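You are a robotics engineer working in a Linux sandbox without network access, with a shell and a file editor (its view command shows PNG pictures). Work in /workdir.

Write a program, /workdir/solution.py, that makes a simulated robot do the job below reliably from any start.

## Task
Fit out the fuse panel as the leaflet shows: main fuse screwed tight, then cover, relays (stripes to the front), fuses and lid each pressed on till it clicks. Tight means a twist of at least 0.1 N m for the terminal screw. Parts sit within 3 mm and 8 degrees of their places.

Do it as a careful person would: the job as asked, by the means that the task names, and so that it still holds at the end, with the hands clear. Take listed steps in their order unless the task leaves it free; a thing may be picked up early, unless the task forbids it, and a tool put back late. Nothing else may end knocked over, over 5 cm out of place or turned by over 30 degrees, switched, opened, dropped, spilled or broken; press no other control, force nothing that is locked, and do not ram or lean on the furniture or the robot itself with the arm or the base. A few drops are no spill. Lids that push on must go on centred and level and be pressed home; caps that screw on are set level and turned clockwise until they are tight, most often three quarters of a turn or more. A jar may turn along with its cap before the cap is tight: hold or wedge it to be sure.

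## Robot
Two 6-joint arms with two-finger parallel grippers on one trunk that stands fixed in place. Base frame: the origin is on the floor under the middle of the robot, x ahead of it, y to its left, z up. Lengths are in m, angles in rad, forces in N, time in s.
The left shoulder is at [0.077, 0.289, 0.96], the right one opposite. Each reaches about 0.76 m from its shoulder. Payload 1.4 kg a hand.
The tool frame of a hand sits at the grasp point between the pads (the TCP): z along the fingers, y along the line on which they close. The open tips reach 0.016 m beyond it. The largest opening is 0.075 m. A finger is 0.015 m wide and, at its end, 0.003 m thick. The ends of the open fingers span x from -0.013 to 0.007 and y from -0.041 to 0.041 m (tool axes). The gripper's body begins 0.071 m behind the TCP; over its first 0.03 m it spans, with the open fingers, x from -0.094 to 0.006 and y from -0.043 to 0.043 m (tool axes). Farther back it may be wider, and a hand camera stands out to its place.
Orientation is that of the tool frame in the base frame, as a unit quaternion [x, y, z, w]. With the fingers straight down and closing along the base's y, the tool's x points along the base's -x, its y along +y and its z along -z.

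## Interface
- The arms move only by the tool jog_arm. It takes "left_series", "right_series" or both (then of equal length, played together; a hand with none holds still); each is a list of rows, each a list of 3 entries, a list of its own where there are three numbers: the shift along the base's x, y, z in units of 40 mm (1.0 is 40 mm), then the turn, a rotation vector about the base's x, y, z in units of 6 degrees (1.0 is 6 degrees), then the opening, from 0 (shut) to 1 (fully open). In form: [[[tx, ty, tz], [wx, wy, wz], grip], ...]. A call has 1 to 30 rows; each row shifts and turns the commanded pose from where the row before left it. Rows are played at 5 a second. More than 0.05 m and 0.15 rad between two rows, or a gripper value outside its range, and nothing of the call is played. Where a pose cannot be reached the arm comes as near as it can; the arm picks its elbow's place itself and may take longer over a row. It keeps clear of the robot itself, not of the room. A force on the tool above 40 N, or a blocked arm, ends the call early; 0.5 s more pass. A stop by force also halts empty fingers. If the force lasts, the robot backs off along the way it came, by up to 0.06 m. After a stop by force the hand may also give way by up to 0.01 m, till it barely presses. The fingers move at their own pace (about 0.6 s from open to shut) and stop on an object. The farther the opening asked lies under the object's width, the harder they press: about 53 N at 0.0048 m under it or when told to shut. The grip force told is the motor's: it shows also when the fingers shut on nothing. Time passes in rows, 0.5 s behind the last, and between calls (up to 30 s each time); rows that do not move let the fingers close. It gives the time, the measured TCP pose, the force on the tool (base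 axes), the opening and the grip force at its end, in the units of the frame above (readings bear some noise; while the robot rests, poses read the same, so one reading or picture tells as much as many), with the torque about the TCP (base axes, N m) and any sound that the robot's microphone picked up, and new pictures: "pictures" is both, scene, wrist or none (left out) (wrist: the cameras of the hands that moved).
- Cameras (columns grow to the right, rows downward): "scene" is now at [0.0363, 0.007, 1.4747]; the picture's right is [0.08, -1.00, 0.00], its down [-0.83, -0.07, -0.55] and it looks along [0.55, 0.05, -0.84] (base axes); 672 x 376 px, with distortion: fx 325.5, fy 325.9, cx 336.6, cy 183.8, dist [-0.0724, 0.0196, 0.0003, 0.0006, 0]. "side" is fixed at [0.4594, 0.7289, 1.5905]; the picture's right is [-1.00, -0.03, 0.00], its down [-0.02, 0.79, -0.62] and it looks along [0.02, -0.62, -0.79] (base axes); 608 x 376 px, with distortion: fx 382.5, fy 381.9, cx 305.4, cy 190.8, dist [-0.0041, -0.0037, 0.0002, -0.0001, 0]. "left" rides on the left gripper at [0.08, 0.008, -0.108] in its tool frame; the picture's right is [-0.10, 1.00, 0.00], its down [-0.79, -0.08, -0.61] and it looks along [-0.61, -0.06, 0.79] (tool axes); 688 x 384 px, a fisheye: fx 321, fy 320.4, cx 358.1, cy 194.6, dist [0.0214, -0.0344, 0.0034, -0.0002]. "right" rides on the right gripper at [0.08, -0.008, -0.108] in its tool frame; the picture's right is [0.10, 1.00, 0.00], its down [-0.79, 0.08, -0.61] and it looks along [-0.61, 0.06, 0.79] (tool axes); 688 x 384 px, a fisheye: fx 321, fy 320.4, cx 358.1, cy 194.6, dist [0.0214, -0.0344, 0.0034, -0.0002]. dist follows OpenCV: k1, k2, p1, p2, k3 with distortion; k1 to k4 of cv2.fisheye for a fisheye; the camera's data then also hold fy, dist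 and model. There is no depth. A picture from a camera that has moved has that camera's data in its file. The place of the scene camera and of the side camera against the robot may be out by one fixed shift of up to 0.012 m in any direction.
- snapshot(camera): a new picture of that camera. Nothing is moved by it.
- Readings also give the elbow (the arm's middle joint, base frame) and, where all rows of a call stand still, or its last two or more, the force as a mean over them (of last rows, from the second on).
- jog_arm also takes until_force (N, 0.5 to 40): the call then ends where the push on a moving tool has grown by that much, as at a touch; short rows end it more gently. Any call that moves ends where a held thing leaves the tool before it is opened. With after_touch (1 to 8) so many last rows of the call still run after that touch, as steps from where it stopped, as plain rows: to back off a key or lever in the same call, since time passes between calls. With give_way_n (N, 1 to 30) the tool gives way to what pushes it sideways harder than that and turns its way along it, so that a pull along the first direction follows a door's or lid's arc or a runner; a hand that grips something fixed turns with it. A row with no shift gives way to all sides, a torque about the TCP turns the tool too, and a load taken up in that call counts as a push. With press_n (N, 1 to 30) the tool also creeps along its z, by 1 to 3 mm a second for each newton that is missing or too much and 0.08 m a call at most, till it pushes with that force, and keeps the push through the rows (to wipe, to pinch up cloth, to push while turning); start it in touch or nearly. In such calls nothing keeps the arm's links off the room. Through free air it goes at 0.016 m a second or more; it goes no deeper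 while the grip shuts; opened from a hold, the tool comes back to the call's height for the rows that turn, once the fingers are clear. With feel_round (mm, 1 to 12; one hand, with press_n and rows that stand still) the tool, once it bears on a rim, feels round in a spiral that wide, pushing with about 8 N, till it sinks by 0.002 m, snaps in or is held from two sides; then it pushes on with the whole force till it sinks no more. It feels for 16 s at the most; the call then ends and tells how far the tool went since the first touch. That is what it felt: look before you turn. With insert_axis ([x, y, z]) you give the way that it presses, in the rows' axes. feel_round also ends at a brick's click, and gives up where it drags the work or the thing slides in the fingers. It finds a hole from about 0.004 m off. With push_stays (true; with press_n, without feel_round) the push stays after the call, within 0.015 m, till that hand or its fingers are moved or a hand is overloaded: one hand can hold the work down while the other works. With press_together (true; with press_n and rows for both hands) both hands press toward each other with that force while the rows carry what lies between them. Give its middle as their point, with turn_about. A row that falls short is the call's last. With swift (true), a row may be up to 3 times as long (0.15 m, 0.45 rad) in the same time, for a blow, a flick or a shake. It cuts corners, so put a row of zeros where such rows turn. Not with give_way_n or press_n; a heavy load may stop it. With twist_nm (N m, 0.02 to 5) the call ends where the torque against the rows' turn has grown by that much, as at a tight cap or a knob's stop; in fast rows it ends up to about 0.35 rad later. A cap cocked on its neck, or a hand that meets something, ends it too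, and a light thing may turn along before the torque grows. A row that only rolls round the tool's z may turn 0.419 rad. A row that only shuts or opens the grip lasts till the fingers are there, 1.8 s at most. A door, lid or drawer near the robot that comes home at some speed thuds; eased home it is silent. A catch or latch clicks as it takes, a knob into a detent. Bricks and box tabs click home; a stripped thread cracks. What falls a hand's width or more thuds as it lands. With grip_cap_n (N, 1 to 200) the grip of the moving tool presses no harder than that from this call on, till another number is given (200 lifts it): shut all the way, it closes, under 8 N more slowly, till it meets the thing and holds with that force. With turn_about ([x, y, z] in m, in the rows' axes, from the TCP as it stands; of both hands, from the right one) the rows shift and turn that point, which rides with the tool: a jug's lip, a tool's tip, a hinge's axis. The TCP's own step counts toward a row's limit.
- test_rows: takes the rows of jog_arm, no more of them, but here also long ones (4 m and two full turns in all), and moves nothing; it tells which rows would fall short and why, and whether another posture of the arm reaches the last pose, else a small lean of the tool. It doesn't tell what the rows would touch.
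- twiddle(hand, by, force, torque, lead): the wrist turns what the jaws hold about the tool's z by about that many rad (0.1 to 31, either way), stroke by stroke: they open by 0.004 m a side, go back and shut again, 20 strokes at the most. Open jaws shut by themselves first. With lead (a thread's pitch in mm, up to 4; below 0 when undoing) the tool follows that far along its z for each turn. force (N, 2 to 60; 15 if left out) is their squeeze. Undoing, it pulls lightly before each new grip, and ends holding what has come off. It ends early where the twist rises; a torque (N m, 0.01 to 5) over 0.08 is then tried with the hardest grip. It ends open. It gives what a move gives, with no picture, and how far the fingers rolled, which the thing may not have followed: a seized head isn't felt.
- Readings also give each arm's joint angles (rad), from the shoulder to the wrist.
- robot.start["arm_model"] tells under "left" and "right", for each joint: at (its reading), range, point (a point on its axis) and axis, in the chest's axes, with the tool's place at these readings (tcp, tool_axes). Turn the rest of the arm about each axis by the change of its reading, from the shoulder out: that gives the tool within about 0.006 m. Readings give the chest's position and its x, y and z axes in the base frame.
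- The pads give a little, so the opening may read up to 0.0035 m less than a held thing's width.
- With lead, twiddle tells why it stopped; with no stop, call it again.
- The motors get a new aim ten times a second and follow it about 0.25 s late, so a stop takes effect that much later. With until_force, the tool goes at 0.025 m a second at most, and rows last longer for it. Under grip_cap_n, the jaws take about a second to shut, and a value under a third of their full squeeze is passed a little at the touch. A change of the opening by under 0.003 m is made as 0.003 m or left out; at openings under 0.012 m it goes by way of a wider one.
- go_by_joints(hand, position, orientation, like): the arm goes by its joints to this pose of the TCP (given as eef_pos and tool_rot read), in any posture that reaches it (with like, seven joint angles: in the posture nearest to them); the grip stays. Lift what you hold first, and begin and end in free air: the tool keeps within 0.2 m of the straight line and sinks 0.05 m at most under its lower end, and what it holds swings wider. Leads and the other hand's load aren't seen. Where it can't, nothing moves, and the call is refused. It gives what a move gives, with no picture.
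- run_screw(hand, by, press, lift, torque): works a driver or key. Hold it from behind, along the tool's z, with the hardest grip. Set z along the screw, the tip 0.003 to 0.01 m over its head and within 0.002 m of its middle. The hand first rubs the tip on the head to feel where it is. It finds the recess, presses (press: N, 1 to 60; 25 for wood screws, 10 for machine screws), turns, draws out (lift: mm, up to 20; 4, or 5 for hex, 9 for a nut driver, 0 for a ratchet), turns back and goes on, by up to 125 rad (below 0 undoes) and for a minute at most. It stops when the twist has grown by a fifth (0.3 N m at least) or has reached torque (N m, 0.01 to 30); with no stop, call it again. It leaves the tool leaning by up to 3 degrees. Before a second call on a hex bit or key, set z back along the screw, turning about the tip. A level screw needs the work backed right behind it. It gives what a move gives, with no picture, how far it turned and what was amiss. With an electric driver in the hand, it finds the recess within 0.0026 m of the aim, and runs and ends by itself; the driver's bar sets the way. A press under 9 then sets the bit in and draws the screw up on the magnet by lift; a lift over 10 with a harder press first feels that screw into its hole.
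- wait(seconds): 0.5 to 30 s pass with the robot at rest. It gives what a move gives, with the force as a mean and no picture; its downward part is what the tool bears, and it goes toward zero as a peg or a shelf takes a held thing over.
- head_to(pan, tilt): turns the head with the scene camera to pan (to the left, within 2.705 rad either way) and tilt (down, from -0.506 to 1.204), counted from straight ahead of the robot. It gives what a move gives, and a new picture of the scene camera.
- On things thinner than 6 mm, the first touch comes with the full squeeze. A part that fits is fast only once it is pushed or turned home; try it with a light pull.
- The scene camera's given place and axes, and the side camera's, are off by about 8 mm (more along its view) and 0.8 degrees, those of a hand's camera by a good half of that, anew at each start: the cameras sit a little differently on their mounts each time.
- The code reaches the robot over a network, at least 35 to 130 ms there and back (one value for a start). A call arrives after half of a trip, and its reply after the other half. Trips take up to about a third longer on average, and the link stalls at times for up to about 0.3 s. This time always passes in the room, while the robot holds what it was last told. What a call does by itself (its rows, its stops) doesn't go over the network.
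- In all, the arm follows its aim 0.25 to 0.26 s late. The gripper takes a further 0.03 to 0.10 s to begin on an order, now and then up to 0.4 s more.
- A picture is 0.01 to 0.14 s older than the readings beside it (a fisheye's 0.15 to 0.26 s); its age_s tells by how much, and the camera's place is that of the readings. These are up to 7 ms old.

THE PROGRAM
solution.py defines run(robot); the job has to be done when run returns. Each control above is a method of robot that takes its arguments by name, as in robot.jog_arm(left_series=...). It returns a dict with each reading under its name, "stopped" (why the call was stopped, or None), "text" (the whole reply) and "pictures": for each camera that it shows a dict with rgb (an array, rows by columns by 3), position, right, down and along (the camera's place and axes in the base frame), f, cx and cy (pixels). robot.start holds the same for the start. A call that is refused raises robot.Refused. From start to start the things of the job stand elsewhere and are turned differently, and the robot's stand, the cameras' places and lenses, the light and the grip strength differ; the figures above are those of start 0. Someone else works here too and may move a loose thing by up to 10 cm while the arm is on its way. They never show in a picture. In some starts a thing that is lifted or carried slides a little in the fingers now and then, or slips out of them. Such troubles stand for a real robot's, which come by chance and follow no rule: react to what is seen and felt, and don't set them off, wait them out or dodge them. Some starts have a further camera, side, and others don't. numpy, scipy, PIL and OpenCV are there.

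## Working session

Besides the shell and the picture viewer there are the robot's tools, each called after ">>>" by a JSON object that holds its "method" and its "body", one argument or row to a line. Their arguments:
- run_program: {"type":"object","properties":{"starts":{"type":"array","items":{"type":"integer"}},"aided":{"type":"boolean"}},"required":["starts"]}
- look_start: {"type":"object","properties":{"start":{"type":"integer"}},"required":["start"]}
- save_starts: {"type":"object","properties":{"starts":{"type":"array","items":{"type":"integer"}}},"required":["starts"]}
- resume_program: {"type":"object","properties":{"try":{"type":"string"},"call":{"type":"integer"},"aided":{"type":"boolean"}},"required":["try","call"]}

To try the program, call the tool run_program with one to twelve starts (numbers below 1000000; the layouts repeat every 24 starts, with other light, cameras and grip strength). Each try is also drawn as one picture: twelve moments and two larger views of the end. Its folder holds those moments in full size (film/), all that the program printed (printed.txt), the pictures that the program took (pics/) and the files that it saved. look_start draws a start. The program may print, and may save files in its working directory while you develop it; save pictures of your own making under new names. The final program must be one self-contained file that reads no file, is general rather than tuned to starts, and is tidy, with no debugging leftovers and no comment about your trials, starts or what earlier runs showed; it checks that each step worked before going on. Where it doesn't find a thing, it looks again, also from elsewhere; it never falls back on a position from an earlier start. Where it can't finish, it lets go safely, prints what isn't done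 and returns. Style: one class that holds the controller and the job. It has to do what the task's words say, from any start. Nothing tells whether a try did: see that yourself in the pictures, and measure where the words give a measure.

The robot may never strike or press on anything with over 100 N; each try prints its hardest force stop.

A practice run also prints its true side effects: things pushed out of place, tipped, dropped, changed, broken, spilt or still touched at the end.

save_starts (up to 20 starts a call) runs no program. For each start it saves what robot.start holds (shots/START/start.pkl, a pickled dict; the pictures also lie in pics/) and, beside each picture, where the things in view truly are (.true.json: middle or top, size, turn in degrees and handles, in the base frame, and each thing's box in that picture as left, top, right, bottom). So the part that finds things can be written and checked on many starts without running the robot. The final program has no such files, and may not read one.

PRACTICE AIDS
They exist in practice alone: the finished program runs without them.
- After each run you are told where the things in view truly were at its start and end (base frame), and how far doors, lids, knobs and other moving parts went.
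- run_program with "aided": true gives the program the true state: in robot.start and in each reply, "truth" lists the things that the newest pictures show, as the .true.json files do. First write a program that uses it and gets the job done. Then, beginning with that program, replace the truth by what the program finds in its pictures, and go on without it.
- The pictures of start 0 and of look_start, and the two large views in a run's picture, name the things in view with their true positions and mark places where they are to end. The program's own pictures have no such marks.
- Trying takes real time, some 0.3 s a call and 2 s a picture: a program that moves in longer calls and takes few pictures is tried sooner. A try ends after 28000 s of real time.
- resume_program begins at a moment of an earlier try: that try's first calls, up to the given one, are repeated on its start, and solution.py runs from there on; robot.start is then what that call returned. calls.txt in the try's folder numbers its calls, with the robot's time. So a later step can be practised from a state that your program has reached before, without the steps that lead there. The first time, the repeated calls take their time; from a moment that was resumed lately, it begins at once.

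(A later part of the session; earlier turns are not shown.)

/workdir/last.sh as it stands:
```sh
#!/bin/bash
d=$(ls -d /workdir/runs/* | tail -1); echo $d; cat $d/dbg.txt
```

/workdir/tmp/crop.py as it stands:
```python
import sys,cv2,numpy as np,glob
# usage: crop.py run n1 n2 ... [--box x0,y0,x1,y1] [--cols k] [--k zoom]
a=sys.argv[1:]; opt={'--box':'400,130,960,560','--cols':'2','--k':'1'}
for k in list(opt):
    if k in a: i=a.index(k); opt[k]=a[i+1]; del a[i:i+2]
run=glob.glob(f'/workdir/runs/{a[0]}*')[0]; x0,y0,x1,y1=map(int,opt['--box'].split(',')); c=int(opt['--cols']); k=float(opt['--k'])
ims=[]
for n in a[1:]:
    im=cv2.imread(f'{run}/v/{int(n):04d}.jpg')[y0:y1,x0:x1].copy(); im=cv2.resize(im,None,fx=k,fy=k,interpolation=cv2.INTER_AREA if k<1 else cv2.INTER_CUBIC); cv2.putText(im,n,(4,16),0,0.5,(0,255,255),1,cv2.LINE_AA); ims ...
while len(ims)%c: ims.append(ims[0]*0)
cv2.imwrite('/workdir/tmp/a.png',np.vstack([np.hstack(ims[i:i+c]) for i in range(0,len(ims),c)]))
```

View /workdir/tmp/a.png

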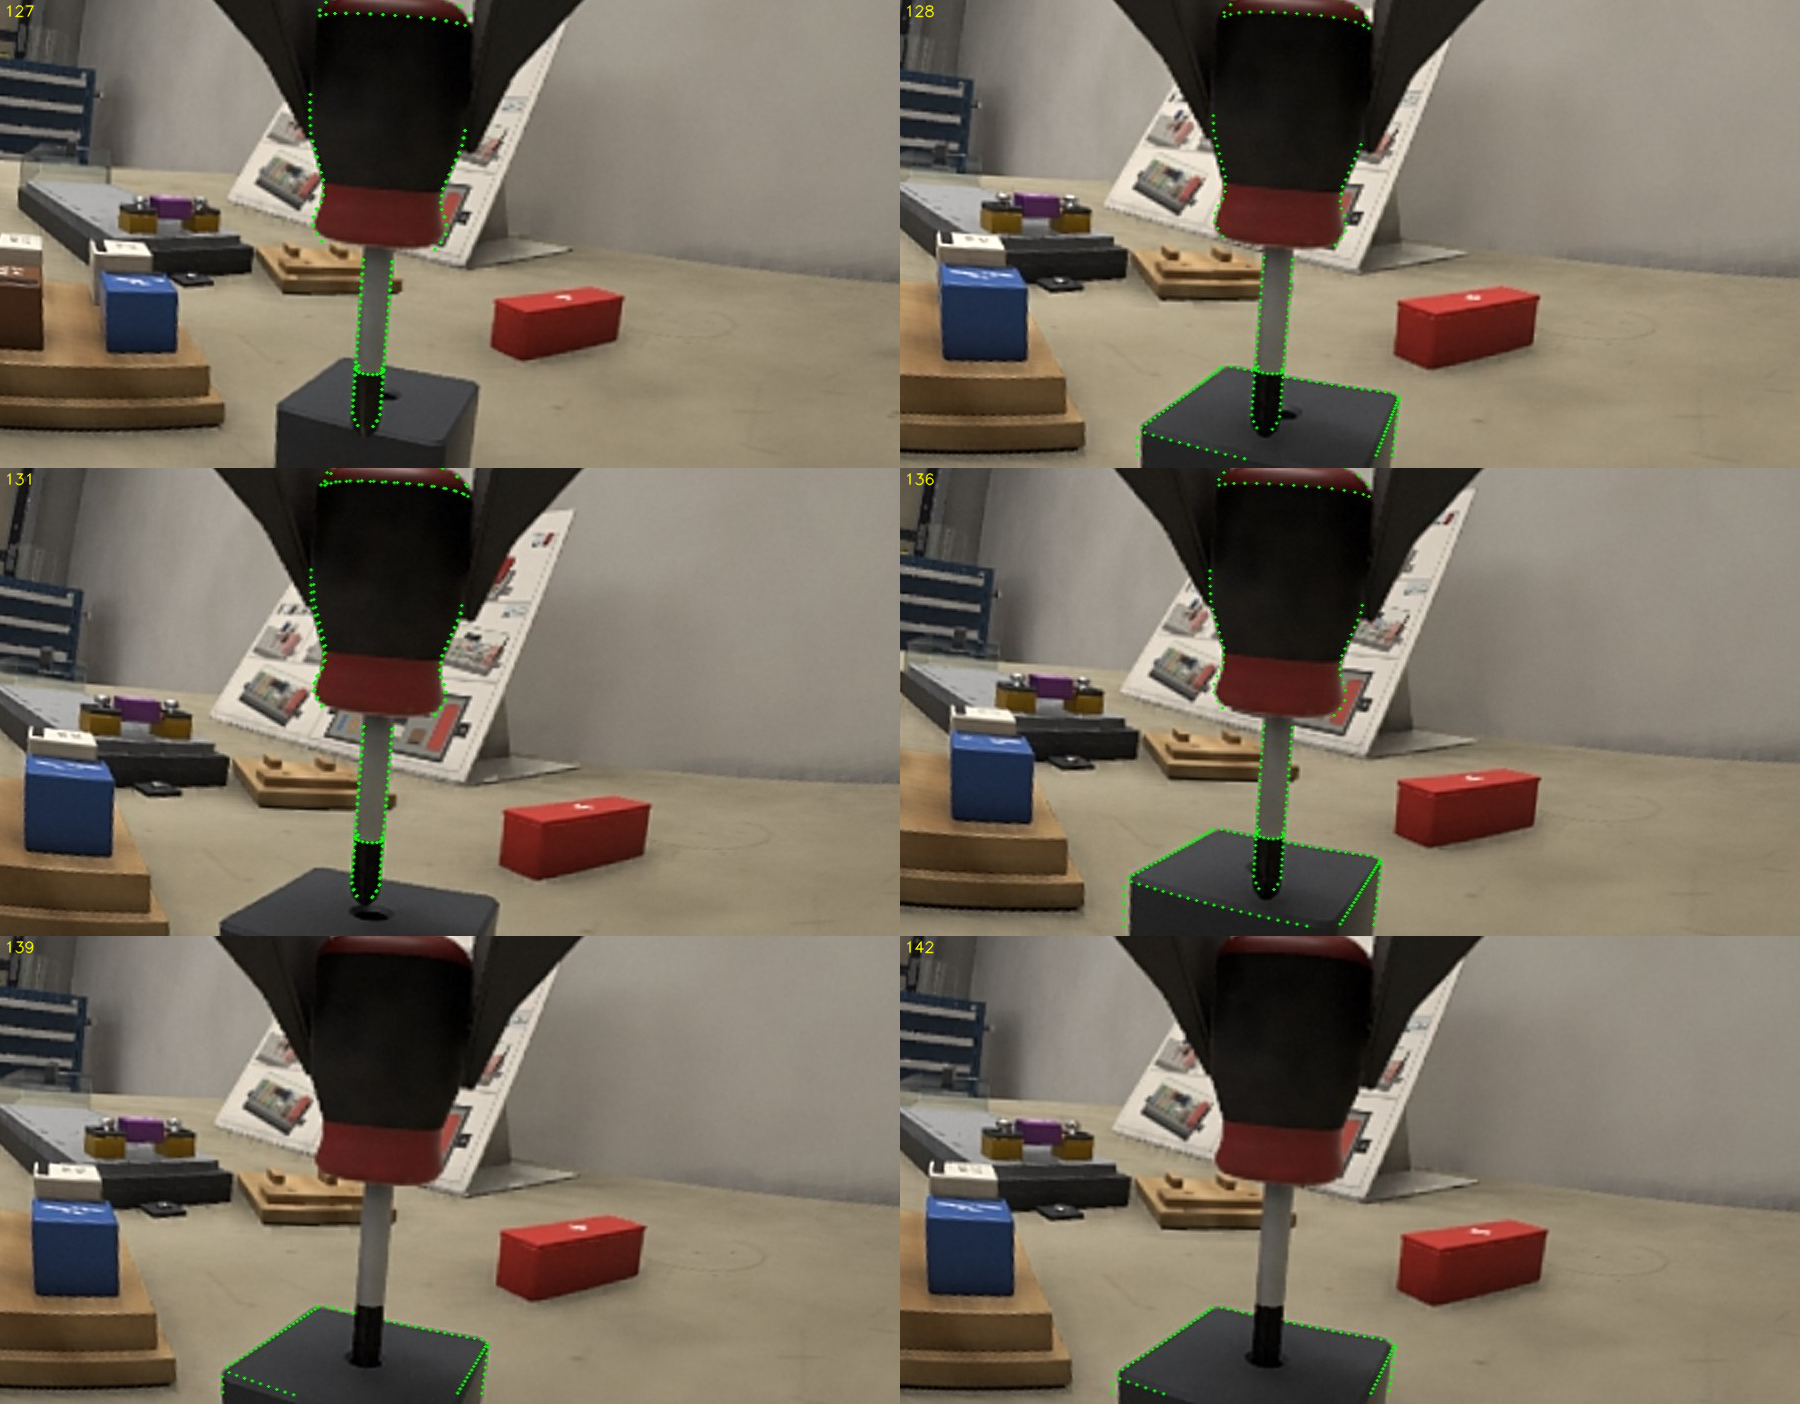

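```bash
cd /workdir; ls runs/045_start43/v/02*.jpg | xargs -n1 basename | tr '\n' ' '; python3 tmp/crop.py 045 202 205 223 213 --box 350,250,1050,700 --k 1.2; ./last.sh | cut -c1-200 | sed -n '/^\[202\] /,/^\[208\] /p' | grep -v "shift" | sed 's/  */ /g'
```

```text
0202.jpg 0203.jpg 0204.jpg 0205.jpg 0211.jpg 0212.jpg 0213.jpg 0219.jpg 0220.jpg 0224.jpg 0225.jpg 0226.jpg [202] locate relay rack 0.74 305 [-0.89 0.43 -1.37] [-0.02 -0.02 0.06]
[202] fit relay 01 0.74 65 [ 0.00 -0.07 -0.29] [ 0.03 -0.04 0.03]
[202] fit relay 01 0.68 60 [ 0.03 -1.56 0.61] [-3.36 -0.04 0.08]
[202] off seat [ 2.27 -0.11 33.28] [ 0.02 -0.18 -0.23] F [-1.30 -0.30 -0.10] 447.90
[203] locate relay rack 0.79 313 [ 0.12 0.42 -2.02] [-0.10 -0.07 0.15]
[203] fit relay 01 0.70 62 [ 0.01 -0.07 0.03] [ 0.04 -0.03 0.02]
[203] fit relay 01 0.65 57 [ 0.03 -1.70 1.14] [-3.17 0.01 0.05]
[203] off seat [-0.24 -1.32 16.43] [ 0.09 0.00 -0.18] F [ 0.10 -0.60 0.20] 449.40
[204] locate relay rack 0.76 292 [-0.65 0.21 -3.42] [-0.16 0.00 -0.20]
[204] off seat [-0.06 -1.05 11.03] [-0.04 0.25 0.07] F [-0.40 0.00 12.60] 451.40
[204] peck [0.00 0.00] [0.00 0.00] [-0.06 -1.05 11.03] ('truth-est', array([26.05, 3.34, 1.96]), 'tilt', 0, 'est', np.float64(0.3))
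[205] locate relay rack 0.75 308 [ 0.64 -0.88 -2.70] [-0.12 -0.01 0.02]
[205] off seat [1.23 0.13 8.70] [ 0.15 -0.22 0.14] F [2.10 0.30 9.30] 454.00
[205] peck [0.00 0.00] [0.04 0.73] [1.23 0.13 8.70] ('truth-est', array([25.92, 4.47, 0.60]), 'tilt', 1, 'est', np.float64(0.2))
[206] << jog_arm 455.90 stopped in row 5 (right hand): the force on the tool changed by as much as was asked; the commanded pose now lies on the row's line, as far along as the tool got stopped in 
[206] off seat [ 1.59 -0.04 8.85] [0.09 0.01 0.00] F [-0.70 0.10 3.00] 455.90
[206] TROUBLE a blue relay the relay 01 sticks in the relay rack
[207] travel room -209.64 lift 0.13
[207] TROUBLE a blue relay the right arm has no free way to its goal
[208] travel room 49.92 lift 0[ WARN:0@0.036] global loadsave.cpp:275 findDecoder imread_('/workdir/runs/045_start43/v/0223.jpg'): can't open/read file: check file path/integrity
Traceback (most recent call last):
  File "/workdir/tmp/crop.py", line 9, in <module>
    im=cv2.imread(f'{run}/v/{int(n):04d}.jpg')[y0:y1,x0:x1].copy(); im=cv2.resize(im,None,fx=k,fy=k,interpolation=cv2.INTER_AREA if k<1 else cv2.INTER_CUBIC); cv2.putText(im,n,(4,16),0,0.5,(0,255,255),1,cv2.LINE_AA); ims.append(im)
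       ~~~~~~~~~~~~~~~~~~~~~~~~~~~~~~~~~~~~~~~^^^^^^^^^^^^^
TypeError: 'NoneType' object is not subscriptable
```

View /workdir/tmp/a.png

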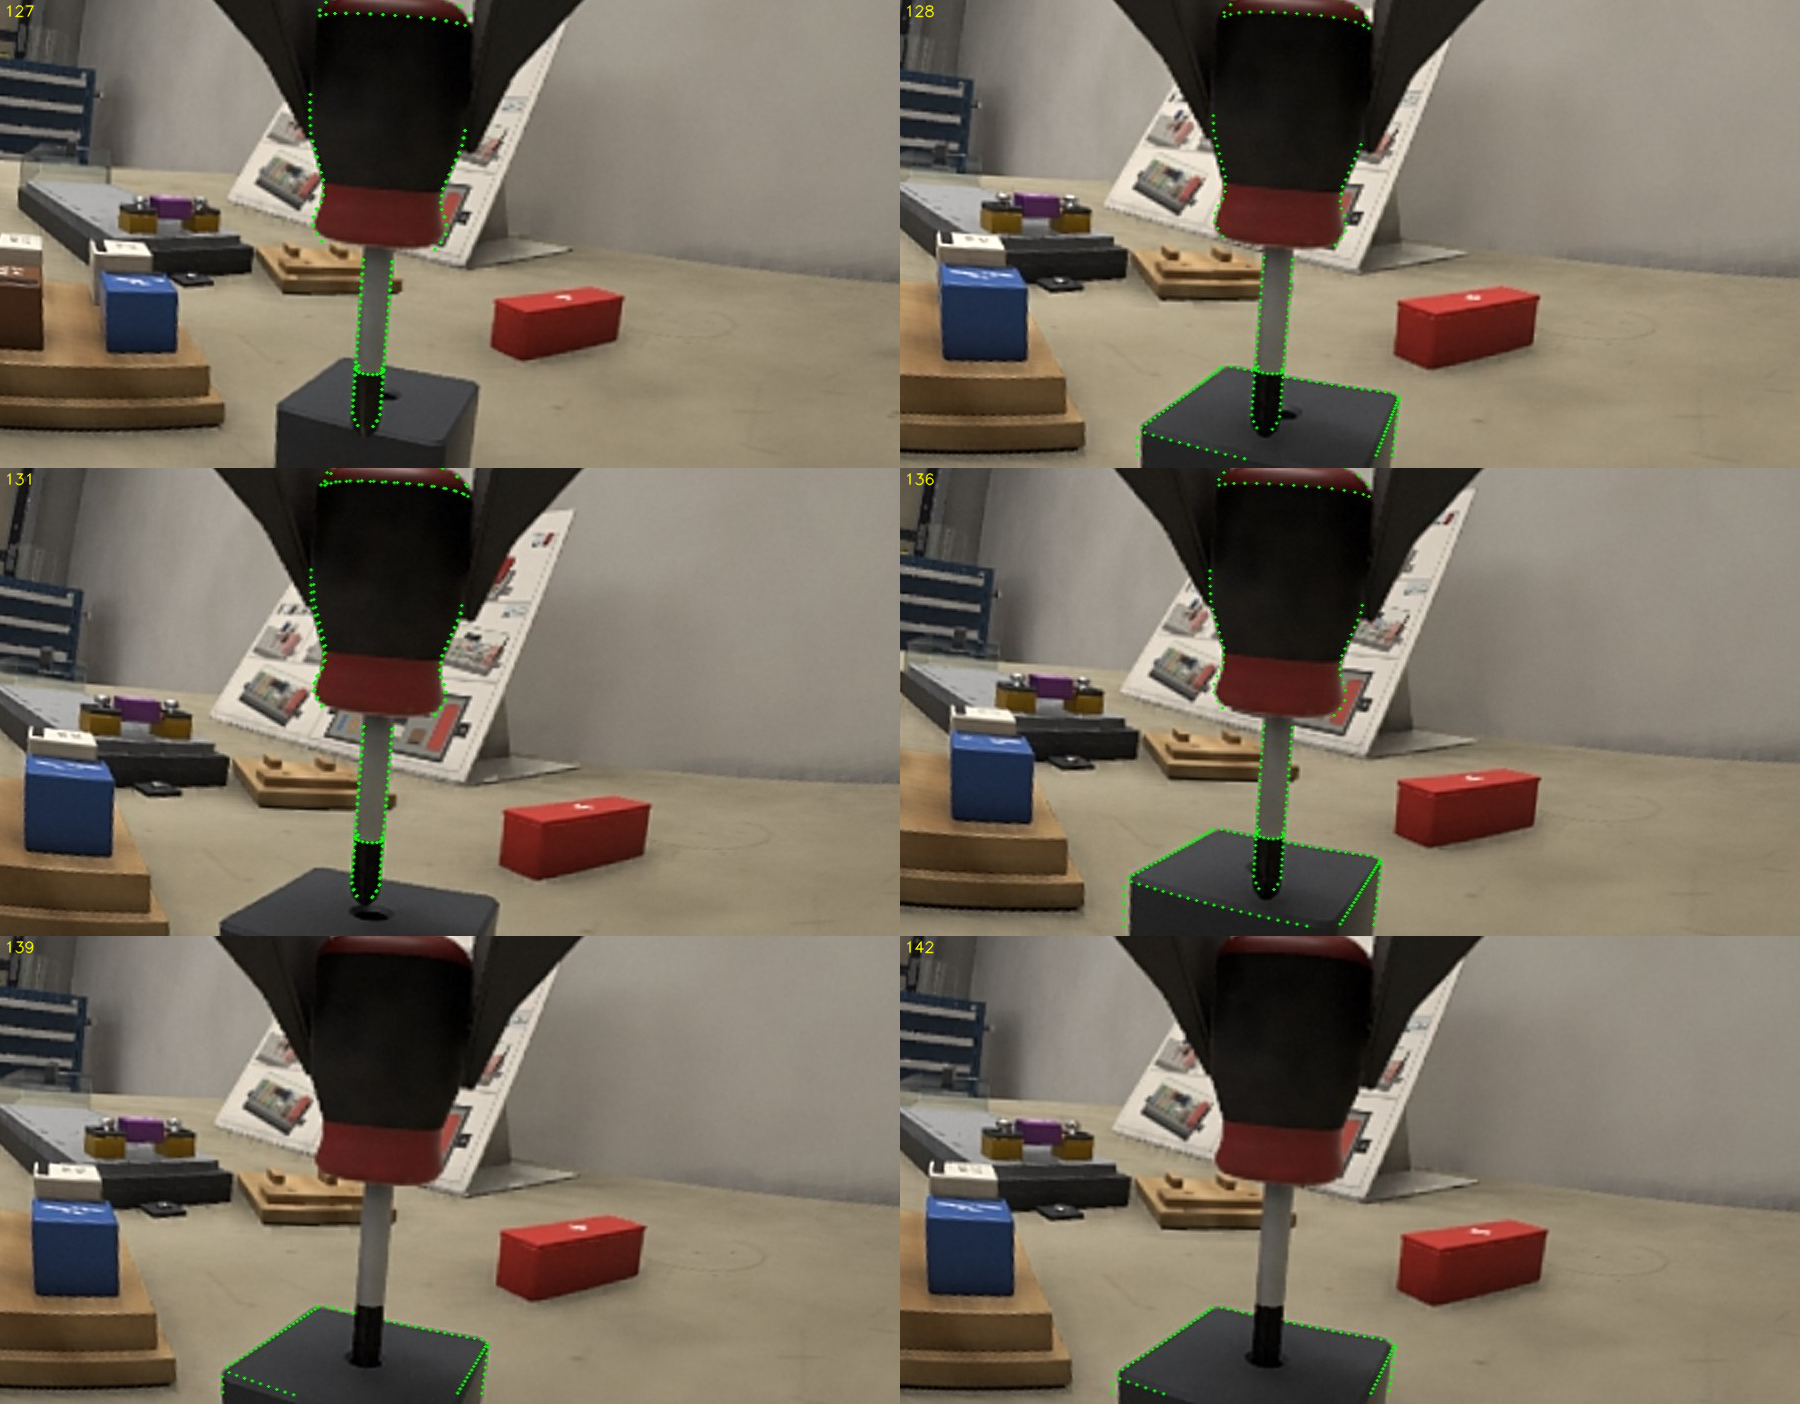

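```bash
cd /workdir; ls; wc -l dev/*.py; cat dev/main_dev.py
```

```text
brief.sh
dev
last.sh
pics
runs
shots
solution.py
start0
tight.sh
tmp
    52 dev/arm.py
   525 dev/core.py
   305 dev/ctl.py
    42 dev/est.py
    64 dev/hook.py
     5 dev/io_.py
   705 dev/job.py
    70 dev/kin.py
    30 dev/main_dev.py
    57 dev/measure.py
    88 dev/models.py
    33 dev/viz.py
  1976 total
import sys; sys.path.insert(0,'/workdir/dev')
from job import *
from hook import *
RESUME=("044_start43","s2"); ORDER=None
STROKES=4; MAXREC=6
class X(Debug,Job):
    def recover(s,afresh):
        s.count=getattr(s,'count',0)+1
        if s.count>MAXREC: raise SystemError('too many troubles')
        super().recover(afresh)
    strokes=STROKES
    def tighten(s,name,post):
        try: super().tighten(name,post)
        except Trouble as e:
            if STROKES>20 or 'not get tight' not in str(e): raise
    def steps(s):
        all=list(enumerate(super().steps()))
        return [((k,label),f) for k,(label,f) in ([all[k] for k in ORDER] if ORDER else all[s.first:]) if STROKES>20 or k not in (6,)]
    def attempt(s,label,f):
        s.step=label[0]; s.note('=====',*label,s.now['t'],'cpu',time.process_time())
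        if s.step: s.checkpoint(f's{s.step}')
        ok=super().attempt(label[1],f)
        if not ok: s.note('FAILED',label); s.tell(''); raise SystemError('failed')
        return ok
def run(robot):
    s=X(robot); s.begin(robot); s.first=0
    if RESUME: s.resume(*RESUME); s.first=s.step
    try: s.run()
    except Exception: s.note(traceback.format_exc())
    s.checkpoint('end')
```

```bash
cd /workdir; cat dev/job.py | sed -n 1,380p
```

```text
from ctl import *

CORNER = np.array([6, 0, 17.3]) * MM


def sizes(sides, **millimetres):
    return SimpleNamespace(sides=sides, **{key: value * MM for key, value in millimetres.items()})


# For each kind of part: from how many sides it can be taken, its width there, its top and foot, how deep the fingers
# take it, and the heights over its seat at which it first hovers and at which it sticks if amiss.
KINDS = {
    "main": sizes(2, width=18.6, top=10.5, foot=-3.8, depth=9, hover=25, entry=2.7),
    "screw": sizes(24, width=11.0, top=4.5, foot=-11.5, depth=6.3, hover=25, entry=6),
    "driver": sizes(4, width=33.8, top=95, foot=0, depth=35, hover=50, entry=32),
    "cover": sizes(2, width=28.8, top=29.3, foot=0, depth=15, hover=38, entry=17),
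    "relay": sizes(4, width=27.5, top=26, foot=-11, depth=14, hover=32, entry=11),
    "fuse": sizes(2, width=8.7, top=21.8, foot=-12.5, depth=13, hover=32, entry=12.5),
    "lid": sizes(2, width=69.4, top=63.9, foot=0, depth=13, hover=48, entry=8.4),
}

# The places on the panel, as the leaflet shows them.
POSTS = [flat(x * MM, -113 * MM, 15.3 * MM) for x in (25.4, -25.4)]
RELAY_PLACES = [("blue", 24, -24), ("white", 24, -70), ("white", -24, -24), ("brown", -24, -70)]
FUSE_PLACES = [("green", 24, 112), ("yellow", 24, 81), ("red", 24, 50), ("orange", 24, 19),
               ("blue", -24, 112), ("orange", -24, 81), ("yellow", -24, 50), ("green", -24, 19)]
THREAD, HEAD, STROKE, TIGHT = 5.7 * MM, 4.5 * MM, 98 * DEG, 0.27


def kind(name):
    return KINDS[name.split()[0]]


def both_ways(x, y, z):
    return [flat(x * MM, y * MM, z * MM, yaw) for yaw in (0, np.pi)]


def colour_of(part):
    return part.spots[0][0]


def pinch(floor, ahead, heading, tilt):
    """The tool pose at which the fingers' lowest corner is at the height floor and so far ahead of the z axis."""
    tool = leaning((0, 0, 0), 0, tilt)
    return flat(yaw=heading) @ frame(np.array([ahead, 0, floor]) - carry(tool, CORNER)) @ tool


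def grasp_of(name, heading, tilt, depth):
    size = kind(name)
    if name == "driver":
        return leaning((0, 0, 73 * MM), heading, tilt)
    ahead = depth / 2 * np.tan(tilt) - 6 * MM / np.cos(tilt)
    if size is KINDS["screw"]:
        ahead = -3.5 * MM / np.tan(2 * max(tilt, 20 * DEG))
    return pinch(size.top - depth, ahead, heading, tilt)


def heading_of(tool):
    return np.arctan2(-tool[0, 1], tool[1, 1])


def cramp(margin):
    return 3 * max(0.45 - margin, 0)


def eased(start, end, count):
    share = np.arange(1, count + 1) / count
    return start + (end - start) * (share / 2 + (1 - np.cos(np.pi * share)) / 4)


class Job(Base):
    strokes = 45

    # ------------------------------------------------------------ finding the parts
    def fit_part(self, view, name, doubt, reaches=NARROW, start=None):
        prior = self.pose(name)
        blockers = [planes for other, thing in self.things.items() if other not in (name, "leaflet")
                    for planes in solids_of(thing.model, self.pose(other), 0.3 * MM)]
        fit = fit_edges(view, self.things[name].model, prior, doubt, blockers, start, reaches)
        change = gap(np.eye(4), inverse(prior) @ fit.pose)
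        self.note("fit", name, fit.match, fit.count, change[:3] / MM, change[3:] / DEG)
        self.shown(view, self.things[name].model, fit.pose, blockers)
        return fit

    def loose_on(self, root):
        return [name for name in ("driver", "main fuse") if self.things[name].on == root and not self.things[name].found]

    def use(self, hand):
        """Takes the other hand out of the way, and gets to know this one."""
        self.park("left" if hand == "right" else "right")
        if hand not in self.learnt:
            self.learn_arm(hand)

    def overlook(self, root):
        """Finds a thing that stands on the table, and what it carries, with the nearer hand's camera."""
        place = self.pose(root)[:3, 3] * (1, 1, 0) + (0, 0, TABLE + 0.125)
        hand = min(SIDE, key=lambda hand: np.linalg.norm(place - arm_base(hand)))
        self.use(hand)
        away = (place - arm_base(hand)) * (1, 1, 0)
        for swing, rise in ((0, 0), (20, 0.03), (-20, -0.005)):
            poses = (leaning(place + (0, 0, rise) - back * away, np.arctan2(away[1], away[0]) + swing * DEG, tilt * DEG)
                     for back in np.arange(0.03, 0.4, 0.04) for tilt in (10, 15, 20, 25, 30))
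            self.travel(hand, next(pose for pose in poses if self.reachable(hand, pose) > 0.15), look=True)
            view = self.wrist_view(hand)
            if self.locate(view, root, self.loose_on(root), span=0.05):
                for name in self.loose_on(root):
                    self.fit_loose(view, name)
                if root.endswith("rack"):
                    self.read_rack(view, root)
                self.things[root].found = True
                return
        raise Trouble(f"the {root} is not where it was seen")

    def read_rack(self, view, rack):
        """Tells the parts in a rack apart by their colours, and finds on which side a relay has its stripe."""
        parts = [thing for thing in self.things.values() if thing.on == rack]
        models = [thing.model for thing in parts]

        def shows(thing, corners, yaw=0.0):
            points = [point for _, point, _ in painted(None, corners, (5, 5, 1), inset=0)]
            return sample(view.rgb, project(view, carry(self.pose(thing.name) @ flat(yaw=yaw), points))[None])[0]

        tops = [shows(thing, box(18, 5, (kind(thing.name).top / MM,) * 2)) for thing in parts]
        fits = np.array([[likeness(view, colour_of(part), top).mean() for part in models] for top in tops])
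        self.note("colours", np.diag(fits), fits.max(1))
        for row, column in zip(*linear_sum_assignment(fits + 0.2 * np.eye(len(parts)), maximize=True)):
            parts[row].model = models[column]
        for thing in parts if rack == "relay rack" else ():
            light = [shows(thing, box((-10.5, -8.7), 12, (26, 26)), side * np.pi / 2).mean() for side in range(4)]
            self.note("stripe", thing.name, np.array(light))
            thing.at = thing.at @ flat(yaw=np.argmin(np.multiply(light, (0.7, 1, 1, 1))) * np.pi / 2)

    def fit_loose(self, view, name):
        """Finds how the driver stands in its hole, or the main fuse lies on its rests."""
        pose = self.pose(name)
        if name == "driver":
            over = lever(carry(pose, (0, 0, 0.02)), pose[:3, 3])
            doubt = over @ spread(np.array([1.5, 1.5, 1]), np.array([1.5, 1.5, 30])) @ over.T
            starts = [pose @ flat(yaw=yaw * DEG) for yaw in (0, 30, -30)]
        else:
            doubt = spread(np.array([3, 3, 0.7]), np.array([0.5, 2, 6]), pose[:3, :3])
            seen = search(view, self.things[name].model, pose, 0.012, [yaw_of(pose)], MM)[0]
            starts = [pose] + [seen @ flat(yaw=yaw * DEG) for yaw in (0, 10, -10)]
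        fit = max((self.fit_part(view, name, doubt, start=start) for start in starts), key=lambda fit: fit.match)
        if fit.match > 0.35:
            self.attach(name, self.things[name].on, fit.pose)

    def sight(self, hand, name, learn=True, span=0.02):
        """Makes sure of where a thing is, from close by. A picture that surprises is taken again: the arm may have shaken."""
        root = self.root(name)
        loose = self.loose_on(root)
        for within in (4.5 * MM, np.inf, np.inf):
            if within > 1:
                self.play(hand, [], 2, look=True)
            view = self.wrist_view(hand)
            if self.held(hand) and len(visible_marks(view, self.assembly(root, loose), self.pose(root), self.blockers([root]))) < 55:
                self.note("out of sight", root)
                return view
            if self.locate(view, root, loose, span, learn, within):
                if name in loose and name != "driver":
                    self.fit_loose(view, name)
                return view
        self.things[root].found = False
        raise Trouble(f"the {root} does not show where it should")

    def check_grip(self, hand):
        thing = self.held(hand)
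        if thing and self.opening(hand) < kind(thing.name).width - 5 * MM:
            self.attach(thing.name, None)
            thing.lost = True
            self.set_opening(hand, min(kind(thing.name).width + 7 * MM, FULL_OPENING))
            raise Trouble(f"the {thing.name} has left the fingers")

    def check_hold(self, hand):
        """Finds from the hand's picture how the held thing now sits in the fingers."""
        self.check_grip(hand)
        thing, tool = self.held(hand), self.tool(hand)
        if len(thing.model.marks):
            pose, axes, view = self.pose(thing.name), turn((0, 0, heading_of(tool))), self.wrist_view(hand)
            over = lever(carry(tool, (0, 0, 0.008 * (thing.name != "driver"))), pose[:3, 3])
            skew, pivot = {"lid": (1.5, 2.5), "driver": (0.4, 2.5)}.get(thing.name, (0.2, 0.2))
            fit = self.fit_part(view, thing.name, over @ spread(np.array([0.3, 0.4, 0.8]), np.array([skew, pivot, skew]), axes) @ over.T)
            slid = self.fit_part(view, thing.name, over @ spread(np.array([2.5, 0.8, 3]), np.array([2 * skew, 6, 2 * skew]), axes) @ over.T,
                                 WIDE)
            change = gap(fit.pose, slid.pose)
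            if slid.count > 1.2 * fit.count and (np.linalg.norm(change[:3]) > 2.5 * MM or np.linalg.norm(change[3:]) > 4 * DEG):
                self.note("SLID", change[:3] / MM, change[3:] / DEG)
                fit = slid
            if fit.match > 0.4:
                self.attach(thing.name, hand, fit.pose)

    # ------------------------------------------------------------ choosing a grasp
    def grasps(self, name, pose, tilts=range(0, 61, 5), skews=(0,), backs=(0,)):
        """The grasps of a thing at pose that an arm can reach, the best first. Taken askew, the main fuse is held
        from corner to corner, while the cover turns as the fingers shut. A grasp may also lie nearer to the thing's end."""
        size, options = kind(name), []
        for hand, side, tilt, skew, back in itertools.product(SIDE, range(size.sides), np.array(tilts) * DEG, np.array(skews) * DEG, backs):
            spot = flat(yaw=side * 2 * np.pi / size.sides) @ flat(-back)
            depth = 9 * MM if skew else size.depth
            grasp, hold = (spot @ grasp_of(name, share * skew, tilt, depth) for share in (1, 0.25))
            across = (size.width + (depth * np.tan(tilt) + 12 * MM * np.cos(tilt)) * abs(np.sin(skew))) / np.cos(skew)
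            least = size.width
            if skew and name == "main fuse":
                grasp = hold = spot @ pinch(size.top - depth, MM, skew, tilt)
                across = least = size.width * np.cos(skew) + 27.8 * MM * abs(np.sin(skew))
            if joint_margin(hand, pose @ grasp) > -0.3 and across < 70 * MM:
                margin = min(self.reachable(hand, raised(pose @ grasp, lift)) for lift in (0, 0.04))
                if margin > 0.04:
                    options.append(SimpleNamespace(
                        hand=hand, grasp=grasp, hold=hold, tilt=tilt, skew=skew, margin=margin, widths=(least - 5 * MM, across + 2.5 * MM),
                        opening=min(across + 11 * MM, FULL_OPENING), cost=cramp(margin) + abs(tilt - 15 * DEG) + 2.5 * abs(skew) + 10 * back))
        return sorted(options, key=lambda option: option.cost)

    def roomy(self, option, tool, boxes):
        return self.clearance(option.hand, [tool], option.opening, boxes) > 0.3 * MM

    def plan(self, name, pose, seats, grasps=None):
        """The best grasp with which a hand can take the thing from pose to one of the seats, or None."""
        best, boxes = None, self.obstacles([name])
        for option in self.grasps(name, pose) if grasps is None else grasps:
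            if best and option.cost > best.cost:
                break
            if self.roomy(option, pose @ option.grasp, boxes):
                for seat in seats:
                    if joint_margin(option.hand, seat @ option.hold) > -0.3:
                        margin = min(self.reachable(option.hand, raised(seat @ option.hold, lift)) for lift in (0, 0.04))
                        cost = option.cost + cramp(margin)
                        if margin > 0.04 and (best is None or cost < best.cost) and self.roomy(option, seat @ option.hold, boxes):
                            best = SimpleNamespace(**{**vars(option), "cost": cost}, seat=seat)
        return best

    def stopovers(self, name):
        """On what the thing could be set down to be taken anew, and a list of poses for each place there."""
        if name == "main fuse":
            return "panel", [[self.pose("panel") @ flat(0, y * MM, -kind(name).foot, yaw * DEG) for yaw in range(0, 360, 15)]
                             for y in (-47, 0, 35)]
        if name.startswith("relay"):
            return self.things[name].on, [[self.pose(name) @ flat(yaw=yaw * DEG) for yaw in (90, 180, 270)]]
        return None, self.free_spots(name) if kind(name).foot == 0 else []

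    def free_spots(self, name):
        panel = self.pose("panel")
        spots = np.array([(panel[0, 3] + x, panel[1, 3] + y, TABLE) for x in np.arange(-0.16, 0.15, 0.02) for y in np.arange(-0.5, 0.51, 0.02)])
        columns = [(pose, corners + [[0, 0, -1], [0, 0, 1]]) for pose, corners in self.obstacles([name, "leaflet"])]
        room = distances(spots + (0, 0, 0.2), columns) - np.linalg.norm(box_points(self.things[name].model)[:, :2], axis=1).max()
        base = min((arm_base(hand) for hand in SIDE), key=lambda base: np.linalg.norm(base - self.pose(name)[:3, 3]))
        away = (spots - base)[:, :2]
        cost = np.linalg.norm(spots - self.pose(name)[:3, 3], axis=1) + 2 * np.abs(np.hypot(*away.T) - 0.5) - 3 * np.minimum(room, 0.04)
        return [[flat(*spots[k, :2], TABLE - kind(name).foot, np.arctan2(*away[k, ::-1]) + yaw * DEG) for yaw in (-25, 0, 25, 155, 180, 205)]
                for k in np.argsort(cost) if room[k] > 0.012][:60:3]

    def plan_stopover(self, name, seats):
        """A plan that sets the thing down, nearer or turned, so that it can go on from there to a seat."""
        pose, boxes, plans = self.pose(name), self.obstacles([name]), []
        rough = {"cover": (range(-50, 51, 10), (0, 11 * MM, 22 * MM)), "main fuse": ((0, 45, -45, 56, -56, 67, -67), (0,))}
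        grasps = self.grasps(name, pose, range(21, 64, 3), *rough[name]) if name in rough else self.grasps(name, pose)
        grasps = list(itertools.islice((option for option in grasps if self.roomy(option, pose @ option.grasp, boxes)), 8))
        holder, places = self.stopovers(name)
        for poses in places:
            for stopover in poses:
                first = self.plan(name, pose, [stopover], grasps)
                second = first and self.plan(name, stopover, seats)
                if second:
                    plans.append((first.cost + second.cost, SimpleNamespace(**vars(first), holder=holder)))
            if len(plans) > 8:
                break
        return min(plans, key=lambda plan: plan[0])[1] if plans else None

    # ------------------------------------------------------------ taking, setting down and pressing
    def pick(self, name, plan):
        hand, size = plan.hand, kind(name)
        self.note("pick", name, hand, "tilt", plan.tilt / DEG, "heading", heading_of(self.pose(name) @ plan.grasp) / DEG, "margin", plan.margin)
        self.use(hand)
        self.grip[hand] = plan.opening / FULL_OPENING
        expected = self.pose(name)
        tool = expected @ plan.grasp
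        self.travel(hand, tool @ flat(z=-0.075) if name == "driver" else raised(tool, size.depth + 0.022), look=True)
        self.sight(hand, name, span=0.02 if self.root(name) == "panel" else 0.11)
        change = gap(expected, self.pose(name))
        if np.linalg.norm(change[:3]) > 0.012 or abs(change[5]) > 8 * DEG:
            self.note("MOVED", name, change[:3] / MM, change[5] / DEG)
            return False
        self.move(hand, raised(self.pose(name) @ plan.grasp, min(size.depth + 3 * MM, 0.018)), look=True)
        self.sight(hand, name)
        self.trim(hand, 0.6)
        self.play(hand, [self.as_read(hand, raised(self.pose(name) @ plan.grasp, height))
                         for height in np.linspace(min(size.depth, 0.015), -0.5 * MM, 4)])
        if np.linalg.norm(gap(self.pose(name) @ plan.grasp, self.tool(hand))[:3]) > 4 * MM:
            raise Trouble(f"the fingers did not get round the {name}")
        self.grip[hand] = 0.0
        if plan.skew:
            self.play(hand, [], 6, grip_cap_n=5)
            self.force(hand, "gently")
        self.play(hand, [], 1, grip_cap_n=200)
        self.force(hand, "shut")
        if not plan.widths[0] < self.opening(hand) < plan.widths[1]:
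            self.set_opening(hand, plan.opening)
            raise Trouble(f"the fingers did not shut on the {name}")
        # The pads centre and square the thing; along them it stays as it was met.
        off = gap(np.eye(4), inverse(self.pose(name) @ plan.grasp) @ self.tool(hand))
        self.note("hold", name, off[:3] / MM, off[3:] / DEG)
        self.things[name].home = self.things[name].on, self.things[name].at
        self.things[name].on = hand
        self.things[name].at = inverse(plan.hold @ nudged(np.eye(4), off * (1, 0, 1, 0, 1, 0)))
        self.move(hand, raised(self.tool(hand), size.entry + 6 * MM), 8 * MM, trim=1)
        self.check_grip(hand)
        return True

    def holding(self, hand, pose, force=0.0):
        """The aim that puts the held thing at pose and pushes it down with force."""
        at = self.held(hand).at
        return pushing(hand, self.as_read(hand, pose @ inverse(at)), at[:3, 3], (0, 0, -force))

    def height(self, hand, seat):
        """How far the held thing is over its seat."""
        off = gap(np.eye(4), inverse(seat) @ self.pose(self.held(hand).name))
        self.note("off seat", off[:3] / MM, off[3:] / DEG, "F", np.array(self.now[f"{hand}_contact_force"]), self.now["t"])
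        return off[2]

    def line_up(self, hand, root, seat, heights):
        """Brings the held thing over a seat on root, nearer and nearer, looking at both each time."""
        name = self.held(hand).name
        for k, height in enumerate(heights):
            goal = raised(self.pose(root) @ seat, height) @ inverse(self.things[name].at)
            if k == 0 and np.linalg.norm(gap(self.tool(hand), goal)[:2]) > 0.01:
                self.travel(hand, goal, look=True)
            else:
                self.move(hand, goal, 0.01, look=True)
            self.sight(hand, root)
            self.check_hold(hand)
            self.height(hand, self.pose(root) @ seat)
        return self.pose(root) @ seat

    def seen_off(self, hand, root, place):
        """The held thing's shift from place as the camera shows it: under load the readings are no guide."""
        local = self.local[hand]
        self.sight(hand, root, learn=False)
        self.height(hand, self.pose(root) @ place)
        off, self.local[hand] = (inverse(self.pose(root) @ place) @ self.pose(self.held(hand).name))[:3, 3], local
        return off

    def enter(self, hand, root, seat):
        """Lowers the held thing into its seat on root. Where it meets the rim, it is lifted and tried at the next likely spot."""
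        name = self.held(hand).name
        size = kind(name)
        spots = np.mgrid[-3:3.1:0.25, -3:3.1:0.25].reshape(2, -1).T * MM
        odds = (1 + (spots ** 2).sum(1) / MM ** 2) ** -2
        for attempt in range(3):
            place = self.line_up(hand, root, seat, (size.hover, size.entry + 3.5 * MM)[attempt > 0:])
            self.trim(hand, 0.6)
            lead = np.zeros(2)
            for peck in range(6):
                spot = spots[odds.argmax()]
                rim = raised(place @ flat(*(spot + lead)), size.entry)
                rows = [(6, 0), (6, 0), (3.5, 0)] * (peck > 0) + [(1.5, 0), (-0.5, 0), (-2.5, 0), (-2.5, 3), (-2.5, 6)]
                self.play(hand, [self.holding(hand, raised(rim, height * MM), force) for height, force in rows], look=True)
                off = self.seen_off(hand, root, seat)
                self.note("peck", spot / MM, lead / MM, off / MM, self.held_truth(hand))
                if off[2] < size.entry - 1.4 * MM:
                    return self.pose(root) @ seat
                odds *= 1 - 0.9 * np.exp(-(np.linalg.norm(spots - off[:2], axis=1) / (0.7 * MM)) ** 4)
                lead += np.clip(0.7 * (spot - off[:2]), -MM, MM)
            self.play(hand, [self.holding(hand, raised(rim, 8 * MM))])
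        raise Trouble(f"the {name} does not go into its place")

    def release(self, hand, on, pose, look=False):
        name = self.held(hand).name
        self.attach(name, on, pose)
        self.set_opening(hand, min(self.opening(hand) + (6.5 if kind(name) is KINDS["screw"] else 10) * MM, FULL_OPENING))
        self.move(hand, raised(self.tool(hand), kind(name).depth + 8 * MM), 0.01, trim=1, look=look)

    def set_down(self, hand, on, at):
        """Puts the held thing on the table, or into a holder."""
        thing = self.held(hand)
        if on in (None, "panel"):
            self.travel(hand, raised(self.pose(on) @ at, 0.02) @ inverse(thing.at), look=True)
            if on:
                self.sight(hand, on)
            self.check_hold(hand)
            self.move(hand, raised(self.pose(on) @ at, -5 * MM) @ inverse(thing.at), 4 * MM, until_force=7)
```

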